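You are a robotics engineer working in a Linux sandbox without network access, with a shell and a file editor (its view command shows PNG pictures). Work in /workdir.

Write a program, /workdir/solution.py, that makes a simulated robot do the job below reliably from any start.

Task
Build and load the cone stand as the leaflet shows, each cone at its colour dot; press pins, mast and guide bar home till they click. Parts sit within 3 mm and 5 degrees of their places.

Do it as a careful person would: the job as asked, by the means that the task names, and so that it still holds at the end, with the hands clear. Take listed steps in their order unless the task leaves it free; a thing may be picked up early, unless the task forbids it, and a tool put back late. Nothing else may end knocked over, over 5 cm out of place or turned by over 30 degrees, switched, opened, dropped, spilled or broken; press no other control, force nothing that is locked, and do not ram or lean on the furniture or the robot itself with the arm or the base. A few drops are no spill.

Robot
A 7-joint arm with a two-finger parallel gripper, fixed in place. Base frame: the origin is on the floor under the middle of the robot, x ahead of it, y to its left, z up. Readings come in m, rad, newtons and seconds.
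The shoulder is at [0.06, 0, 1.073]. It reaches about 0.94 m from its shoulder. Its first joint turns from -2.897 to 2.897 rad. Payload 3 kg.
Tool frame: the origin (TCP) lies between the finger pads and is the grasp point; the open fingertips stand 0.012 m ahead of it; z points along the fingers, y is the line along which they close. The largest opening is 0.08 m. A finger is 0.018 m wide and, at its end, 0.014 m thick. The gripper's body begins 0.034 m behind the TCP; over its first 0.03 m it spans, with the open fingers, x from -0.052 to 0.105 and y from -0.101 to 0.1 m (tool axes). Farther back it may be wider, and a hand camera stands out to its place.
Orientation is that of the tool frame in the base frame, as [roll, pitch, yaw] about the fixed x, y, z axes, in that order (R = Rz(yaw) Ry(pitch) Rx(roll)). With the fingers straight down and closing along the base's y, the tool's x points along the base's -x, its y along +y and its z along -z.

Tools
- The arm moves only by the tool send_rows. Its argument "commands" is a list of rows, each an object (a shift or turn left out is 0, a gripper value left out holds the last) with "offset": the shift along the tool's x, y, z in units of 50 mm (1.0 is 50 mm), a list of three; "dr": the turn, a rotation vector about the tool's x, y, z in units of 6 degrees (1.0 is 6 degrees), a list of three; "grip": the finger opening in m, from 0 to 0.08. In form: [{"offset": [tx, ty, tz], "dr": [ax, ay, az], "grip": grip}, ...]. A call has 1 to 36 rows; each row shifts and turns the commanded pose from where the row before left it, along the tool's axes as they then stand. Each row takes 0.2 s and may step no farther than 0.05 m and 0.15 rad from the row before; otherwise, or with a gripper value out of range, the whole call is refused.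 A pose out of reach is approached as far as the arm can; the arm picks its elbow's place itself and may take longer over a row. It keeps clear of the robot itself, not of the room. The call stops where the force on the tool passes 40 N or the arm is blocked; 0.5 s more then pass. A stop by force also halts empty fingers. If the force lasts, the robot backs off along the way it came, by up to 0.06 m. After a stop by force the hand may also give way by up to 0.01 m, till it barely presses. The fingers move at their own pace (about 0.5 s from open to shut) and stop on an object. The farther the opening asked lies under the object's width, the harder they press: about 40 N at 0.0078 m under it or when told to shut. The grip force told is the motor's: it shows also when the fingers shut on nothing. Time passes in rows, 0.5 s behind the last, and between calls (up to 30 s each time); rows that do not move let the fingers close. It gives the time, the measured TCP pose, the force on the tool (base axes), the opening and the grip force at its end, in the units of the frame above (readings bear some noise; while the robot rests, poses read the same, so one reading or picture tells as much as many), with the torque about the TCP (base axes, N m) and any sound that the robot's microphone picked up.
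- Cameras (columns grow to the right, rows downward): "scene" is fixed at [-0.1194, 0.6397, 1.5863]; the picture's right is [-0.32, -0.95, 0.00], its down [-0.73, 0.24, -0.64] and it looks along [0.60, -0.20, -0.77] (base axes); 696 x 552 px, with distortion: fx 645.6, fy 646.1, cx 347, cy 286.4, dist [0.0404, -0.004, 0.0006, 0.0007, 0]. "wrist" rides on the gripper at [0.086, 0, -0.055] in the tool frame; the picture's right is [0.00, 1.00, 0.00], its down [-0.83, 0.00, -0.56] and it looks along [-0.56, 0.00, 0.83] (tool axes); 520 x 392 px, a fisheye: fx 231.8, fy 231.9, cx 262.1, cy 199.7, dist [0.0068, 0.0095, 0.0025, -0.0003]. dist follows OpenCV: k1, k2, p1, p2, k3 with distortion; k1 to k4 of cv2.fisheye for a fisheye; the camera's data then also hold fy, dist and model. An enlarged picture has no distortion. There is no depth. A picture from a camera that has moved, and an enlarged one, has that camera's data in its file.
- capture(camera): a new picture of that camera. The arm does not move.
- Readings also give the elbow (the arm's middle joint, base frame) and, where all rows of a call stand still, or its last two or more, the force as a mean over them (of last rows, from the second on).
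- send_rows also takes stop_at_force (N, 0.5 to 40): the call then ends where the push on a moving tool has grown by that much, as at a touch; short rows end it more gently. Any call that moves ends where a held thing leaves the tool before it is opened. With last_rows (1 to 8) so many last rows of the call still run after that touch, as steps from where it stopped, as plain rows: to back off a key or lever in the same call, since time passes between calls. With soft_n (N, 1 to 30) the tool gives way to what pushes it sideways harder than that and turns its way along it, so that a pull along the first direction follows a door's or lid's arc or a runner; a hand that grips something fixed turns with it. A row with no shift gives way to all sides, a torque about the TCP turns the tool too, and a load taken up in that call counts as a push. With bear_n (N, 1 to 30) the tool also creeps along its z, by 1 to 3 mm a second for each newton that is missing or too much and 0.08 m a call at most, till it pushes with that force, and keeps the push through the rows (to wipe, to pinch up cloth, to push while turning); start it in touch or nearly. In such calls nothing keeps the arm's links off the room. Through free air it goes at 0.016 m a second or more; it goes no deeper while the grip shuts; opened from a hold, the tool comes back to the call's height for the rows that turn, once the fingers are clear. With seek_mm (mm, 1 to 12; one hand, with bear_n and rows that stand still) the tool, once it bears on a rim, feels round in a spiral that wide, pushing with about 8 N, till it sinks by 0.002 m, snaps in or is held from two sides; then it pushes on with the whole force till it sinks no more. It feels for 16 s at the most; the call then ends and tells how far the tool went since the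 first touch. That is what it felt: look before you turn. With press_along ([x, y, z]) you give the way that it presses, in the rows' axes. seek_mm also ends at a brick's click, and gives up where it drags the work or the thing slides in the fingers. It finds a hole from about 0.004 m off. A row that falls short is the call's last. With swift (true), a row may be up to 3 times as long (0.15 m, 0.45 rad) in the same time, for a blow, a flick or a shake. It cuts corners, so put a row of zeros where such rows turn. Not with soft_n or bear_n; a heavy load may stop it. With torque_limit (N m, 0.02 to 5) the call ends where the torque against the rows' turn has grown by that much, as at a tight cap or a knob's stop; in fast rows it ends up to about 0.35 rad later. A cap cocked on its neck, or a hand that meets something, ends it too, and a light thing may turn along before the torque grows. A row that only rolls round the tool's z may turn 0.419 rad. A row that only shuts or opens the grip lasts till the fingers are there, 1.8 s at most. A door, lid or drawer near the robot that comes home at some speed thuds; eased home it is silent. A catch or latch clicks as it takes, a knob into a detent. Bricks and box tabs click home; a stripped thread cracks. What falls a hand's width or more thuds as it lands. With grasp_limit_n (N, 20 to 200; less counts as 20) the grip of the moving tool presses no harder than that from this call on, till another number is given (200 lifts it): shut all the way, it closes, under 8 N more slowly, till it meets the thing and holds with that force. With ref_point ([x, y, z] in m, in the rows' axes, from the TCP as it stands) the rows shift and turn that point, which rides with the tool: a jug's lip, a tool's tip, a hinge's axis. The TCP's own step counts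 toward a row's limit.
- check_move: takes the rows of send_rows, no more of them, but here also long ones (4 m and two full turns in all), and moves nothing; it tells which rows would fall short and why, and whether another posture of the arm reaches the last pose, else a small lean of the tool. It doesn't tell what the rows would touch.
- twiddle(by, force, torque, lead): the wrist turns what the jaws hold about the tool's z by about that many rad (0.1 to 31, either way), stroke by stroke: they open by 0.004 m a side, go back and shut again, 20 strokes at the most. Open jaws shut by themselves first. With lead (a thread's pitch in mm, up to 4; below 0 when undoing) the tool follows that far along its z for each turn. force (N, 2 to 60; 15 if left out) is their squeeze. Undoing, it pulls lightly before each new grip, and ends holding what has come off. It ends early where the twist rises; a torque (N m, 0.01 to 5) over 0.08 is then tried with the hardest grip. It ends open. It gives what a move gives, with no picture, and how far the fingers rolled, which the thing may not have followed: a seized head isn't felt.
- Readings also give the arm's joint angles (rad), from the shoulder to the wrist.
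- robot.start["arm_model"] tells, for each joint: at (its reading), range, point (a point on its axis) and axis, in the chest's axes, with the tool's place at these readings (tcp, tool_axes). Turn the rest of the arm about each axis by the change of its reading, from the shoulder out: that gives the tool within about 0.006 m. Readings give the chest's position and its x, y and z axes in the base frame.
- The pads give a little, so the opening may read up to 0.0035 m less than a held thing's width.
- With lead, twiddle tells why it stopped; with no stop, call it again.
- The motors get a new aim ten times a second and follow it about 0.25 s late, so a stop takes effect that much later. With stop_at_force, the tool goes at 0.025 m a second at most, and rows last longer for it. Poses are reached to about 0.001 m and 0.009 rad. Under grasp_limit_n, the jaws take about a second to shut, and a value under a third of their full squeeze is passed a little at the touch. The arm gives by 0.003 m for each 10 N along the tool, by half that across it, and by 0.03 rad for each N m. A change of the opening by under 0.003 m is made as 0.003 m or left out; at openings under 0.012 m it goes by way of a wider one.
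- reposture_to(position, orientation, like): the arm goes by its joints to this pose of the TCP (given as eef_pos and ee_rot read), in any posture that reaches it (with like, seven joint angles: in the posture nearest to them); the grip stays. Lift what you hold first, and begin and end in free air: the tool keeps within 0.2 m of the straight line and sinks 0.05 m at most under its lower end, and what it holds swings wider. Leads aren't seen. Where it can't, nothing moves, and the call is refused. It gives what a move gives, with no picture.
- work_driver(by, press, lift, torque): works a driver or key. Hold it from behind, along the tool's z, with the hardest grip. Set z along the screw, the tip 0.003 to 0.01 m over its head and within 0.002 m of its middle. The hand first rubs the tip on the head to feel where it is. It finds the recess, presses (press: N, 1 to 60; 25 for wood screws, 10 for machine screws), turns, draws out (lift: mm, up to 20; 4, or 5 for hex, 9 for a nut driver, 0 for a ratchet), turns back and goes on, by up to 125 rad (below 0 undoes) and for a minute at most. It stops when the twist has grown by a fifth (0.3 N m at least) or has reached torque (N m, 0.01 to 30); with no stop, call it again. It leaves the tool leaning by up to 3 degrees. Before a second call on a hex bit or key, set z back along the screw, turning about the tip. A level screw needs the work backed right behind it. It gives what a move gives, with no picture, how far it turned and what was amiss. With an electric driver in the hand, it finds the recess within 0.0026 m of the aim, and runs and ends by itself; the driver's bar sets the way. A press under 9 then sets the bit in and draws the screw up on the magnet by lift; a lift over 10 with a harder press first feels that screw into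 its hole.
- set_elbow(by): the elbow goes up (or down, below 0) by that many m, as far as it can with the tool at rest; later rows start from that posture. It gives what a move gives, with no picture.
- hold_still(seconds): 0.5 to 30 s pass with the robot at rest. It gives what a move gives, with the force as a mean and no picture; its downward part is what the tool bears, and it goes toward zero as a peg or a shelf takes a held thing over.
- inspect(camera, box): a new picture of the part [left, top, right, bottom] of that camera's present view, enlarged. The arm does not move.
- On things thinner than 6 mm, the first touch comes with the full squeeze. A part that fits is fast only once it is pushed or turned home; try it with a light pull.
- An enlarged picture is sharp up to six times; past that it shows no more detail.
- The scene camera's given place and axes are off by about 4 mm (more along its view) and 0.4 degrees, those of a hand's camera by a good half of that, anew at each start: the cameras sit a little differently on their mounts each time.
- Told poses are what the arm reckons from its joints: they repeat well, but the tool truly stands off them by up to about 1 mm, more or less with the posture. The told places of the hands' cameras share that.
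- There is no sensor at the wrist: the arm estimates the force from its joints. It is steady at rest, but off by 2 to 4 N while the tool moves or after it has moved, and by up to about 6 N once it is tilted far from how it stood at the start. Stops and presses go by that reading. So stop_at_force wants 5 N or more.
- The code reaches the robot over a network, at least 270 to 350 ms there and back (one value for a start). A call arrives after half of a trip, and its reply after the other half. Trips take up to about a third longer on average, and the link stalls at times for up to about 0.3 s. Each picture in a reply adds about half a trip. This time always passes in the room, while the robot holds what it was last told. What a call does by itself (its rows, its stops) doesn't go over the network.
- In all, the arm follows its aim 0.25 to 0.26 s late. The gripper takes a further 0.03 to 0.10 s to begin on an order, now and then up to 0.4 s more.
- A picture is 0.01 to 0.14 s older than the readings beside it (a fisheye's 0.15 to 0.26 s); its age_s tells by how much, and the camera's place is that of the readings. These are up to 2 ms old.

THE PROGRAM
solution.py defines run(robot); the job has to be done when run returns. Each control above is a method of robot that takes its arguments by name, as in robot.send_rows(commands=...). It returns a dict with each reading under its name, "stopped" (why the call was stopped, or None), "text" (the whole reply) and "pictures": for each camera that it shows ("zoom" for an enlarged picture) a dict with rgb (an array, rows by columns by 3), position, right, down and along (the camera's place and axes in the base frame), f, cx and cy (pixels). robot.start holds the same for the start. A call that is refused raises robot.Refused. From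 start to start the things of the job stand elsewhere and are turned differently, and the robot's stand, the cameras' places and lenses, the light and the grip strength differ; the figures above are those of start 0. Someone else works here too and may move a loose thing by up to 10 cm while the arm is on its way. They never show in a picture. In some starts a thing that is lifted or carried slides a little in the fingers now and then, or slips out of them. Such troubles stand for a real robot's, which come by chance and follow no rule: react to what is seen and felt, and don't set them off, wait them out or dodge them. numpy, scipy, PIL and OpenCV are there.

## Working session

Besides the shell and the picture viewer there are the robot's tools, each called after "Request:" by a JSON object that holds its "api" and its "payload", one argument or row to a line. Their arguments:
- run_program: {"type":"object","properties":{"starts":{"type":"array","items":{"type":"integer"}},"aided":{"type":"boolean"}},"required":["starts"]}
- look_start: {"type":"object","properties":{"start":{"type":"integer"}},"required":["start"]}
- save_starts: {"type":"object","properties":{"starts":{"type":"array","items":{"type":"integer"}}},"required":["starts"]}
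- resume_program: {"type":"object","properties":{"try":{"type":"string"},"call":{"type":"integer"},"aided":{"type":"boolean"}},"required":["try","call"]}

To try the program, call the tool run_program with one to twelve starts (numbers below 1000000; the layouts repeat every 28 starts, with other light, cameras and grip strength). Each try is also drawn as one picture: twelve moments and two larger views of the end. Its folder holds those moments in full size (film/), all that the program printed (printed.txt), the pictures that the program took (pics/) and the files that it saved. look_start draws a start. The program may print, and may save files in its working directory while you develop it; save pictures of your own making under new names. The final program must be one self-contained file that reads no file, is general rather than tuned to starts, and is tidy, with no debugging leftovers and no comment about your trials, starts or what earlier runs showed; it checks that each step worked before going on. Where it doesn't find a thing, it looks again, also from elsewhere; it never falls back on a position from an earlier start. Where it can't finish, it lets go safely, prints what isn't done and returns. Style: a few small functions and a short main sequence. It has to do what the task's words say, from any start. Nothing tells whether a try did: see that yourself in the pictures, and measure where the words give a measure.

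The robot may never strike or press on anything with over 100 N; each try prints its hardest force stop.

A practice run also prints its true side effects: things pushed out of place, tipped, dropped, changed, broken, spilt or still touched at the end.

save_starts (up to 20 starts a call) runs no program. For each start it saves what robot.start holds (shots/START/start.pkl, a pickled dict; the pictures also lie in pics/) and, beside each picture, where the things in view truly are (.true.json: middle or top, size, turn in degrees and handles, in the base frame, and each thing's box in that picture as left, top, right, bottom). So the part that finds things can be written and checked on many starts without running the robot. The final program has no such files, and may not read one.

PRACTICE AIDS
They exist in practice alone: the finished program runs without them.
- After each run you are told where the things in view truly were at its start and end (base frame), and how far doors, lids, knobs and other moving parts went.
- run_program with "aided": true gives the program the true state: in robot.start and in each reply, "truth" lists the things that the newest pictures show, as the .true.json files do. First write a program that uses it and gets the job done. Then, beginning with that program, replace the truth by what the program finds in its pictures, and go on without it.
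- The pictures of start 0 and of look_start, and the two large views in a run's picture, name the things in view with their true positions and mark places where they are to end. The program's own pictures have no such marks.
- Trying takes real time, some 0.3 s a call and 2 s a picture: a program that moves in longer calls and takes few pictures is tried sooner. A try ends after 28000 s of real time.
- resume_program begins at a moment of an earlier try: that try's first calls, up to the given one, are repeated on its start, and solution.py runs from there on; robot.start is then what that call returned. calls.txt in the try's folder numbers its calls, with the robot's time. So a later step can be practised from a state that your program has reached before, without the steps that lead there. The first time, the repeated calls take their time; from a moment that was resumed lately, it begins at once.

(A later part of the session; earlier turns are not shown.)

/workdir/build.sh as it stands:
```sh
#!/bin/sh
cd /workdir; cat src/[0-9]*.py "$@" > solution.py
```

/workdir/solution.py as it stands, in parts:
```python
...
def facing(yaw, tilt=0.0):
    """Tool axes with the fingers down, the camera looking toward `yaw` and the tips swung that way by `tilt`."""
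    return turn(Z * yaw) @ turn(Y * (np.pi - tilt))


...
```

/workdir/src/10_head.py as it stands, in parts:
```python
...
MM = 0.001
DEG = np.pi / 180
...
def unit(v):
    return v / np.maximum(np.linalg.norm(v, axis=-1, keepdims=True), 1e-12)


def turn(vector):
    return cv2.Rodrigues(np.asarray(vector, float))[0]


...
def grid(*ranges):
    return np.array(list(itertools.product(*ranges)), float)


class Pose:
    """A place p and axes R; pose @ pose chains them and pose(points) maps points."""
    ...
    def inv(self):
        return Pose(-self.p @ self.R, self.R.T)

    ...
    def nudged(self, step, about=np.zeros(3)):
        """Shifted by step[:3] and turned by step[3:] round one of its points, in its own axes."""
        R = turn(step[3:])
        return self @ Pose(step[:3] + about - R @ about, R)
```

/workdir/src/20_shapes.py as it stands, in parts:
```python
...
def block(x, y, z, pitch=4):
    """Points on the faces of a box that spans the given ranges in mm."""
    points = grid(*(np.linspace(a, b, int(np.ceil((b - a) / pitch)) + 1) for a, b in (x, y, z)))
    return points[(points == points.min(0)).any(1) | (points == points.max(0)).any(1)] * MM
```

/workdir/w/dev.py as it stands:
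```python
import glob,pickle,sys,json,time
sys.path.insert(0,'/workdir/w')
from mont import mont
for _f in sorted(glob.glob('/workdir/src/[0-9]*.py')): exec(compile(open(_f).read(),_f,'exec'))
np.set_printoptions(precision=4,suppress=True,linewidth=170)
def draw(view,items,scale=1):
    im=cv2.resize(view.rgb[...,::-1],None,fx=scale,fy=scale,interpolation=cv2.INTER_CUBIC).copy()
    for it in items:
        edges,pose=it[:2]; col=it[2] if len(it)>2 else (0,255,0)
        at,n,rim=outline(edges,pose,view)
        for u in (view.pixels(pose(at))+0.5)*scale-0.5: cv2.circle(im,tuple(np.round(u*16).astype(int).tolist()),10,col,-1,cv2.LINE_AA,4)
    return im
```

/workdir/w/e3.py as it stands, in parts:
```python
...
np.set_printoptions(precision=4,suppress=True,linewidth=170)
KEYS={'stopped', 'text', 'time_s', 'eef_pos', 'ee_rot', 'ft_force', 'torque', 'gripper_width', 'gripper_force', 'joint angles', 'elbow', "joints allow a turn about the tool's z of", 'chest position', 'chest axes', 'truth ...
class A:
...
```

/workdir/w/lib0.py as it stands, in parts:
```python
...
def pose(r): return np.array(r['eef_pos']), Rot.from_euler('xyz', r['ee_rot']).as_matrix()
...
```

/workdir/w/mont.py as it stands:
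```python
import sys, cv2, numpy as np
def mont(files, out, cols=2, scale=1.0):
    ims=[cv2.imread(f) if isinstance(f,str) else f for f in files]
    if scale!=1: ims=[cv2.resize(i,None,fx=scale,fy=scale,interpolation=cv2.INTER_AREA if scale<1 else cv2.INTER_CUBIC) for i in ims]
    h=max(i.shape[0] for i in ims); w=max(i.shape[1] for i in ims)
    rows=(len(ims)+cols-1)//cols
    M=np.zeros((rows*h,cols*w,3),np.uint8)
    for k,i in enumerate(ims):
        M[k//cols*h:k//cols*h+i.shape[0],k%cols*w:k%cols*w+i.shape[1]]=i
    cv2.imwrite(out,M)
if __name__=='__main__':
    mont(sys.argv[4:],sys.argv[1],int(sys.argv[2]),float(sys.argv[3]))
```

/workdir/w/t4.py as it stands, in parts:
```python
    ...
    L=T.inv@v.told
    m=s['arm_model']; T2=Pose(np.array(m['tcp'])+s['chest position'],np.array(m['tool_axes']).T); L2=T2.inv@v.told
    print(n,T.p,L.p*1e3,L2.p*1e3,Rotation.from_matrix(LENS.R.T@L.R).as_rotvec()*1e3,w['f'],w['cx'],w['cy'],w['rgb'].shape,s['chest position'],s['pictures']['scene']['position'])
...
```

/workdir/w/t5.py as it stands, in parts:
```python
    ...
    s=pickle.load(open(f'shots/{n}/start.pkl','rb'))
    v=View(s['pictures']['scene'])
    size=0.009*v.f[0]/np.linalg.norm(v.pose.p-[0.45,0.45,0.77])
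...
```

```bash
cd /workdir && cat > src/30_camera.py <<'E'
# ---------------------------------------------------------------- pictures

class View:
    """A picture and its camera, corrected by `mount` (a shift and a turn in the camera's axes)."""

    def __init__(self, data, mount=np.zeros(6)):
        u, _, v = np.linalg.svd(np.stack([data["right"], data["down"], data["along"]], 1))
        self.told = Pose(data["position"], u @ v)
        self.pose = self.told.nudged(mount)
        self.f = np.array([data["f"], data.get("fy", data["f"])])
        self.centre = np.array([data["cx"], data["cy"]])
        self.model, self.dist = data.get("model"), data.get("dist")
        self.rgb, self.blurs = data["rgb"], {}
        self.hidden = np.zeros(self.rgb.shape[:2], np.uint8)

    def pixels(self, points):
        q = self.pose.inv(points)
        if self.model == "fisheye":
            r = np.maximum(np.hypot(q[..., 0], q[..., 1]), 1e-9)
            t = np.arctan2(r, q[..., 2])
            flat = q[..., :2] * (t * np.polyval([*self.dist[::-1], 1], t * t) / r)[..., None]
        else:
            flat = q[..., :2] / np.maximum(q[..., 2:], 1e-3)
            if self.model:
                flat = flat * (1 + self.dist[0] * (flat ** 2).sum(-1, keepdims=True))
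        return flat * self.f + self.centre

    def on_level(self, pixels, height):
        """The points at a height that the pixels show (not for the fisheye)."""
        flat = (pixels - self.centre) / self.f
        if self.model:
            flat = flat / (1 + self.dist[0] * (flat ** 2).sum(-1, keepdims=True))
        rays = np.c_[flat, np.ones(len(flat))] @ self.pose.R.T
        return self.pose.p + rays * (height - self.pose.p[2]) / np.minimum(rays[:, 2:], -1e-3)

    def hide(self, points):
        """Leave out what the hull of these points covers."""
        points = points[self.pose.inv(points)[:, 2] > 0.005]
        if len(points):
            hull = cv2.convexHull(np.clip(self.pixels(points), -30000, 30000).astype("i4"))
            cv2.fillConvexPoly(self.hidden, hull, 1)

    def shows(self, pixels):
        height, width = self.hidden.shape
        x, y = np.moveaxis(np.round(pixels).astype(int), -1, 0)
        inside = (x > 1) & (y > 1) & (x < width - 2) & (y < height - 2)
        return inside & (self.hidden[np.clip(y, 0, height - 1), np.clip(x, 0, width - 1)] == 0)

    def blurred(self, sigma):
        level = max(-1, round(2 * np.log2(sigma)))
        if level not in self.blurs:
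            self.blurs[level] = cv2.GaussianBlur(self.rgb.astype("f4"), (0, 0), 2 ** (level / 2))
        return self.blurs[level]


def sample(image, pixels):
    return cv2.remap(image, pixels.astype("f4"), None, cv2.INTER_LINEAR, borderMode=cv2.BORDER_REPLICATE)


E
cat > src/50_arm.py <<'E'
# ---------------------------------------------------------------- the arm

LENS = Pose((0.086, 0, -0.055), np.c_[Y, turn(Y * -34.2 * DEG) @ -X, turn(Y * -34.2 * DEG) @ Z])
PALM = block((-21, 21), (-102, 102), (-60, -34), 6)
HAND = np.r_[PALM, block((-32, 32), (-102, 102), (-100, -60), 8), block((-52, -31), (-18, 18), (-85, -47), 6),
             block((75, 107), (-14, 14), (-80, -47), 6), block((30, 80), (-6, 6), (-100, -66), 6),
             block((-46, 46), (-65, 90), (-160, -100), 10), block((-48, 48), (-48, 48), (-270, -160), 12)]
FINGER = np.r_[block((-9.5, 9.5), (0, 14), (-8, 12), 4), block((-10.5, 10.5), (0, 26), (-36, -8), 4)]
BALL = unit(block((-1, 1), (-1, 1), (-1, 1), 0.3))


def fingers(opening):
    return [(FINGER + Y * opening / 2) * (1, side, 1) for side in (1, -1)]


def facing(yaw, tilt=0.0):
    """Tool axes with the fingers down, the camera looking toward `yaw` and the tips swung that way by `tilt`."""
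    return turn(Z * yaw) @ turn(Y * (np.pi - tilt))


def yaw_of(R):
    return np.arctan2(-R[0, 1], R[1, 1])


def wrapped(a):
    return (a + np.pi) % (2 * np.pi) - np.pi


class Joints:
    """The arm's joints: they tell in advance which poses it reaches, and where its wrist then is."""

    def __init__(self, start):
        model = start["arm_model"]
        chest = Pose(start["chest position"], np.transpose(start["chest axes"]))
        self.at, (self.low, self.high) = np.array(model["at"]), np.transpose(model["range"]) + [[0.2], [-0.2]]
        self.low[3] = 0.75  # the elbow keeps a little bend
        self.points, self.axes = chest(model["point"]), np.array(model["axis"]) @ chest.R.T
        self.tool = chest @ Pose(model["tcp"], np.transpose(model["tool_axes"]))

    def bearing(self, pose):
        return np.arctan2(*(pose.p - self.points[0])[1::-1])

    def twist(self, pose):
        """Roughly the last joint's angle at a pose."""
        middle = (self.low[6] + self.high[6]) / 2
        return middle + wrapped(self.bearing(pose) - yaw_of(pose.R) - middle)

    def forward(self, q):
        R, p, points, axes = np.tile(np.eye(3), (len(q), 1, 1)), np.zeros((len(q), 3)), [], []
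        for j in range(7):
            axes.append(R @ self.axes[j])
            points.append(R @ self.points[j] + p)
            step = Rotation.from_rotvec(axes[j] * (q[:, j:j + 1] - self.at[j])).as_matrix()
            R, p = step @ R, np.einsum("nij,nj->ni", step, p - points[j]) + points[j]
        return R @ self.tool.p + p, R @ self.tool.R, np.stack(points, 1), np.stack(axes, 1)

    def solve(self, poses):
        """For each pose: whether it is reached, the joint angles, and points on the wrist."""
        goal_p, goal_R = np.array([pose.p for pose in poses]), np.array([pose.R for pose in poses])
        q = np.array([(self.bearing(pose), 0.3, 0, 1.8, 0, 1.0, self.twist(pose)) for pose in poses])
        for _ in range(20):
            p, R, points, axes = self.forward(q)
            miss = np.c_[goal_p - p, 0.3 * Rotation.from_matrix(goal_R @ R.swapaxes(1, 2)).as_rotvec()]
            J = np.concatenate([np.cross(axes, p[:, None] - points), 0.3 * axes], 2)
            step = (J @ np.linalg.solve(J.swapaxes(1, 2) @ J + 2e-4 * np.eye(6), miss[..., None]))[..., 0]
            q = np.clip(q + step / np.maximum(np.abs(step).max(1, keepdims=True) / 0.4, 1), self.low, self.high)
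        wrist = [points[:, 5, None] + axes[:, 5, None] * side + 0.055 * BALL for side in (-0.06, 0, 0.06)]
        return np.linalg.norm(miss, axis=1) < 1.5 * MM, q, np.concatenate(wrist, 1)

    def line(self, a, b, step=0.04):
        """Poses that ease from a to b in a straight line, turning the way that the last joint allows."""
        spin = wrapped(self.bearing(b) - self.bearing(a)) - self.twist(b) + self.twist(a)
        lean = Rotation.from_matrix(a.R.T @ turn(-Z * spin) @ b.R).as_rotvec()
        rows = max(np.linalg.norm(b.p - a.p), 0.3 * (abs(spin) + np.linalg.norm(lean))) / step
        pace = np.ones(max(int(np.ceil(rows)), 1) + (rows > 1.5))
        if len(pace) > 2:
            pace[[0, -1]] = 0.5
        return [Pose(a.p + (b.p - a.p) * t, turn(Z * spin * t) @ a.R @ turn(lean * t))
                for t in np.cumsum(pace) / pace.sum()]


def as_rows(path):
    steps = [a.inv @ b for a, b in zip(path, path[1:])]
    return [{"offset": (s.p / 0.05).tolist(), "dr": (Rotation.from_matrix(s.R).as_rotvec() / (6 * DEG)).tolist()}
            for s in steps]


class Arm:
    """Moves the tool and takes pictures.  `pose` is where the tool was last sent, as the wrist camera tells it."""

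    def __init__(self, robot):
        self.robot, self.reading, self.joints = robot, robot.start, Joints(robot.start)
        self.fisheye, self.mount = View(robot.start["pictures"]["wrist"]), np.zeros(6)
        self.offset, self.clicked = np.zeros(3), False
        self.pose = self.measured

    @property
    def measured(self):
        return Pose(self.reading["eef_pos"] + self.offset, Rotation.from_euler("xyz", self.reading["ee_rot"]).as_matrix())

    @property
    def opening(self):
        return self.reading["gripper_width"]

    def follow(self, path, grip=None, **options):
        """Run through the poses; False if something stopped the tool on the way."""
        for first in range(0, len(path), 36):
            part = path[first:first + 36]
            rows = as_rows([self.pose, *part])
            if grip is not None:
                rows[0]["grip"] = float(grip)
            self.reading = self.robot.send_rows(commands=rows, **options)
            self.clicked |= "snap" in str(self.reading.get("heard"))
            if self.reading["stopped"] or any("out of reach" in key for key in self.reading):
                self.pose = self.measured
                return False
            self.pose = part[-1]
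        return True

    def go(self, *stops, step=0.04, **options):
        """Move in straight lines from stop to stop, and come to rest."""
        path = [pose for a, b in zip((self.pose, *stops), stops) for pose in self.joints.line(a, b, step)]
        return self.follow(path + path[-1:], **options)

    def grip(self, opening):
        self.follow([self.pose] * 4, grip=opening)

    def look(self, points):
        """An enlarged wrist picture of the points, or None if they are out of view."""
        self.fisheye.pose = (self.pose @ LENS).nudged(self.mount)
        pixels, size = self.fisheye.pixels(points), self.fisheye.hidden.shape[::-1]
        low, high = np.clip([pixels.min(0) - 5, pixels.max(0) + 5], 0, size).astype(int).tolist()
        if min(np.subtract(high, low)) < 10:
            return None
        view = View(self.robot.inspect(camera="wrist", box=low + high)["pictures"]["zoom"], self.mount)
        self.pose = view.told @ LENS.inv
        self.offset = self.pose.p - self.reading["eef_pos"]
        for body in [PALM, *fingers(self.opening)]:
            view.hide(self.pose(body))
        return view


E
cat > src/60_base.py <<'E'
# ---------------------------------------------------------------- finding the base

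HOLES = grid([-115.5, -38.5, 38.5, 115.5], [0], [0]) * MM
MARKS = np.r_[HOLES, HOLES - 34 * MM * Y]  # the holes and the colour dots, in the base's own frame


def spots(view, size):
    """Pixels of the round spots, about `size` pixels wide, that stand out from a plain ground."""
    ground = cv2.medianBlur(view.rgb, 2 * int(1.5 * size) + 1)
    depth = 1 - (view.blurred(0.7) / (ground + 1.0)).min(-1)
    labels, found = ndimage.label(depth > 0.22)[0], [np.zeros((0, 2))]
    for number, box in enumerate(ndimage.find_objects(labels), 1):
        spot = labels[box] == number
        if 0.1 < spot.sum() / size ** 2 < 3 and spot.mean() > 0.55:
            weight = np.clip(depth[box] / np.percentile(depth[box][spot], 40) - 0.2, 0, 0.6)
            y, x = ndimage.center_of_mass(weight * ndimage.binary_dilation(spot))
            found.append([(x + box[1].start, y + box[0].start)])
    return np.concatenate(found)


def find_marks(view, height):
    """The base's rough pose from one picture and the pixels of its marks (nan where not seen), or None."""
    middle = view.on_level(np.array([view.rgb.shape[1::-1]]) / 2, height)
    pixels = spots(view, min(9 * MM * view.f[0] / view.pose.inv(middle)[0, 2], 40))
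    places = view.on_level(pixels, height)
    colours = sample(view.blurred(0.7), pixels[None])[0].max(1) if len(pixels) else []
    best, most = None, 6
    for a, b in itertools.permutations(places, 2):
        scale = np.linalg.norm(b - a) / np.linalg.norm(HOLES[3] - HOLES[0])
        if abs(scale - 1) < 0.08:
            base = Pose((a + b) / 2, np.c_[unit(b - a), np.cross(Z, unit(b - a)), Z])
            local = base.inv(places) / scale
            misses, index = cKDTree(local).query(MARKS)
            seen, on_base = misses < 4 * MM, (np.abs(local[:, :2]) < (0.145, 0.038)).all(1).sum()
            worth = 1.5 * seen.sum() - 0.5 * on_base
            if worth >= most and colours[index[:4]].mean() < colours[index[4:]].mean():
                best, most = (base, np.where(seen[:, None], pixels[index], np.nan)), worth
    return best


def measure_base(guess, sightings):
    """The base's pose and how the camera sits on its mount, from the marks seen from several sides."""
    def base_at(x):
        return guess.nudged(np.r_[x[6:9], 0, 0, x[9]])

    def misses(x):
        marks, errors = base_at(x)(MARKS), []
        for view, pixels in sightings:
            view.pose = view.told.nudged(x[:6])
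            errors.append((view.pixels(marks) - pixels) / view.f * view.pose.inv(marks)[:, 2:])
        return np.r_[np.nan_to_num(np.ravel(errors)) / MM, x[:6] / 0.02]

    x = least_squares(misses, np.zeros(10), loss="soft_l1", f_scale=0.3, x_scale=MM).x
    return base_at(x), x[:6], np.percentile(np.abs(misses(x)), 90) * MM


E
cat > w/e4.py <<'E'
import pickle
np.set_printoptions(precision=4,suppress=True,linewidth=170)
STATIONS = [(-280, -90, -25, 0), (-90, -100, 0, 10), (100, -110, 0, 20), (290, -90, 25, 0), (150, 20, 110, 0), (-150, 20, -100, 0)]
REGIONS = [grid(u, (-180, 180), (-30, 60)) * MM for u in ((-420, -150), (-190, 190), (130, 460))]
def run(robot):
    arm=Arm(robot); log=[]
    base,_=find_marks(View(robot.start['pictures']['scene']),0.77)
    print(base.p,base.R[:,0])
    def keep(tag,v):
        if v is not None: v.blurs={}; log.append((tag,dict(v.__dict__,told=(v.told.p,v.told.R),pose=None),arm.opening))
    for i,(u,v,yaw,tilt) in enumerate(STATIONS):
        T=base@Pose(np.array([u,v,240])*MM,facing((90+yaw)*DEG,tilt*DEG))
        ok,q,_=arm.joints.solve([T])
        r=arm.go(T); print(i,r,ok,q[0],arm.reading['joint angles'],arm.reading['time_s'])
        keep(f'base{i}',arm.look(base(grid((-.14,.14),(-.05,.02),[0]))))
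        for j,R in enumerate(REGIONS):
            if abs(R[:,0].mean()-u*MM)<0.45: keep(f'reg{i}{j}',arm.look(base(R)))
        keep(f'fish{i}',View(robot.capture(camera='wrist')['pictures']['wrist']))
    pickle.dump(dict(base=(base.p,base.R),log=log),open('log.pkl','wb'))
E
./build.sh w/e4.py; cat > w/t6.py <<'E'
exec(open('w/dev.py').read())
for n in range(14):
    s=pickle.load(open(f'shots/{n}/start.pkl','rb'))
    t=time.time();r=find_marks(View(s['pictures']['scene']),0.77)
    print(n,r and (r[0].p,r[0].R[:,0],np.isnan(r[1]).sum()),time.time()-t)
J=Joints(s); print(len(HAND),len(BALL),len(FINGER))
t=time.time(); ok,q,w=J.solve([Pose((x,x,0.78),facing(45*DEG,0)) for x in np.arange(0.3,0.7,0.02)]); print(ok,q,time.time()-t)
E
python w/t6.py
```

```text
0 (array([0.4834, 0.4858, 0.77  ]), array([ 0.7039, -0.7103,  0.    ]), np.int64(0)) 0.7051773071289062
1 (array([0.4795, 0.496 , 0.77  ]), array([ 0.7038, -0.7104,  0.    ]), np.int64(0)) 0.5838091373443604
2 (array([0.3793, 0.4577, 0.77  ]), array([ 0.7067, -0.7075,  0.    ]), np.int64(0)) 0.40842390060424805
3 (array([0.4554, 0.4584, 0.77  ]), array([ 0.7036, -0.7106,  0.    ]), np.int64(0)) 1.4027459621429443
4 (array([0.3367, 0.4923, 0.77  ]), array([ 0.7087, -0.7055,  0.    ]), np.int64(0)) 0.9358131885528564
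5 (array([0.4479, 0.5245, 0.77  ]), array([ 0.7082, -0.706 ,  0.    ]), np.int64(0)) 0.8314759731292725
6 (array([0.367, 0.454, 0.77 ]), array([ 0.7066, -0.7077,  0.    ]), np.int64(0)) 0.7986335754394531
7 (array([0.4085, 0.486 , 0.77  ]), array([ 0.7054, -0.7088,  0.    ]), np.int64(0)) 0.8761076927185059
8 (array([0.3238, 0.4951, 0.77  ]), array([ 0.7051, -0.7091,  0.    ]), np.int64(0)) 0.656339168548584
9 (array([0.4534, 0.4492, 0.77  ]), array([ 0.7084, -0.7058,  0.    ]), np.int64(0)) 0.5896456241607666
10 (array([0.4457, 0.5298, 0.77  ]), array([ 0.7054, -0.7088,  0.    ]), np.int64(0)) 0.7745561599731445
11 (array([0.3426, 0.4852, 0.77  ]), array([ 0.7072, -0.707 ,  0.    ]), np.int64(0)) 0.8563282489776611
12 (array([0.4877, 0.4866, 0.77  ]), array([ 0.7137, -0.7004,  0.    ]), np.int64(0)) 0.8132932186126709
13 (array([0.4556, 0.3798, 0.77  ]), array([ 0.7069, -0.7074, -0.    ]), np.int64(0)) 1.056797742843628
3284 296 400
[ True  True  True  True  True  True  True  True  True  True  True  True  True  True  True False False False False False] [[ 0.8958  0.2654  0.      2.7407  0.0002  0.1355  0.1105]
 [ 0.8882  0.3048 -0.      2.6547  0.0002  0.1822  0.1029]
 [ 0.8816  0.3464 -0.      2.5663  0.0002  0.2289  0.0963]
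 [ 0.8758  0.3899 -0.      2.4755  0.0002  0.2762  0.0905]
 [ 0.8706  0.4356 -0.      2.3817  0.0002  0.3243  0.0854]
 [ 0.866   0.4836 -0.      2.2846  0.0002  0.3735  0.0808]
 [ 0.8619  0.534  -0.      2.1835  0.0002  0.4241  0.0767]
 [ 0.8582  0.5874 -0.      2.0777  0.0002  0.4767  0.0729]
 [ 0.8548  0.644  -0.      1.966   0.0002  0.5316  0.0696]
 [ 0.8517  0.7048 -0.      1.8471  0.0002  0.5897  0.0665]
 [ 0.8489  0.7709 -0.      1.7189  0.0002  0.6519  0.0637]
 [ 0.8463  0.8439 -0.0001  1.578   0.0002  0.7198  0.0611]
 [ 0.844   0.927  -0.0001  1.4187  0.0002  0.796   0.0587]
 [ 0.8418  1.0264 -0.0001  1.2296  0.0002  0.8857  0.0565]
 [ 0.8397  1.1595 -0.0001  0.9786  0.0002  1.0036  0.0544]
 [ 0.8379  1.3592 -0.0004  0.75    0.0006  1.1836  0.0524]
 [ 0.8361  1.5109 -0.0007  0.75    0.0009  1.3414  0.0507]
 [ 0.8345  1.4866 -0.0009  0.75    0.0011  1.4257  0.0491]
 [ 0.8328  1.5279 -0.0009  0.75    0.0011  1.6579  0.0477]
 [ 0.8312  1.5279 -0.0007  0.75    0.0012  2.0785  0.0466]] 0.01014089584350586
```

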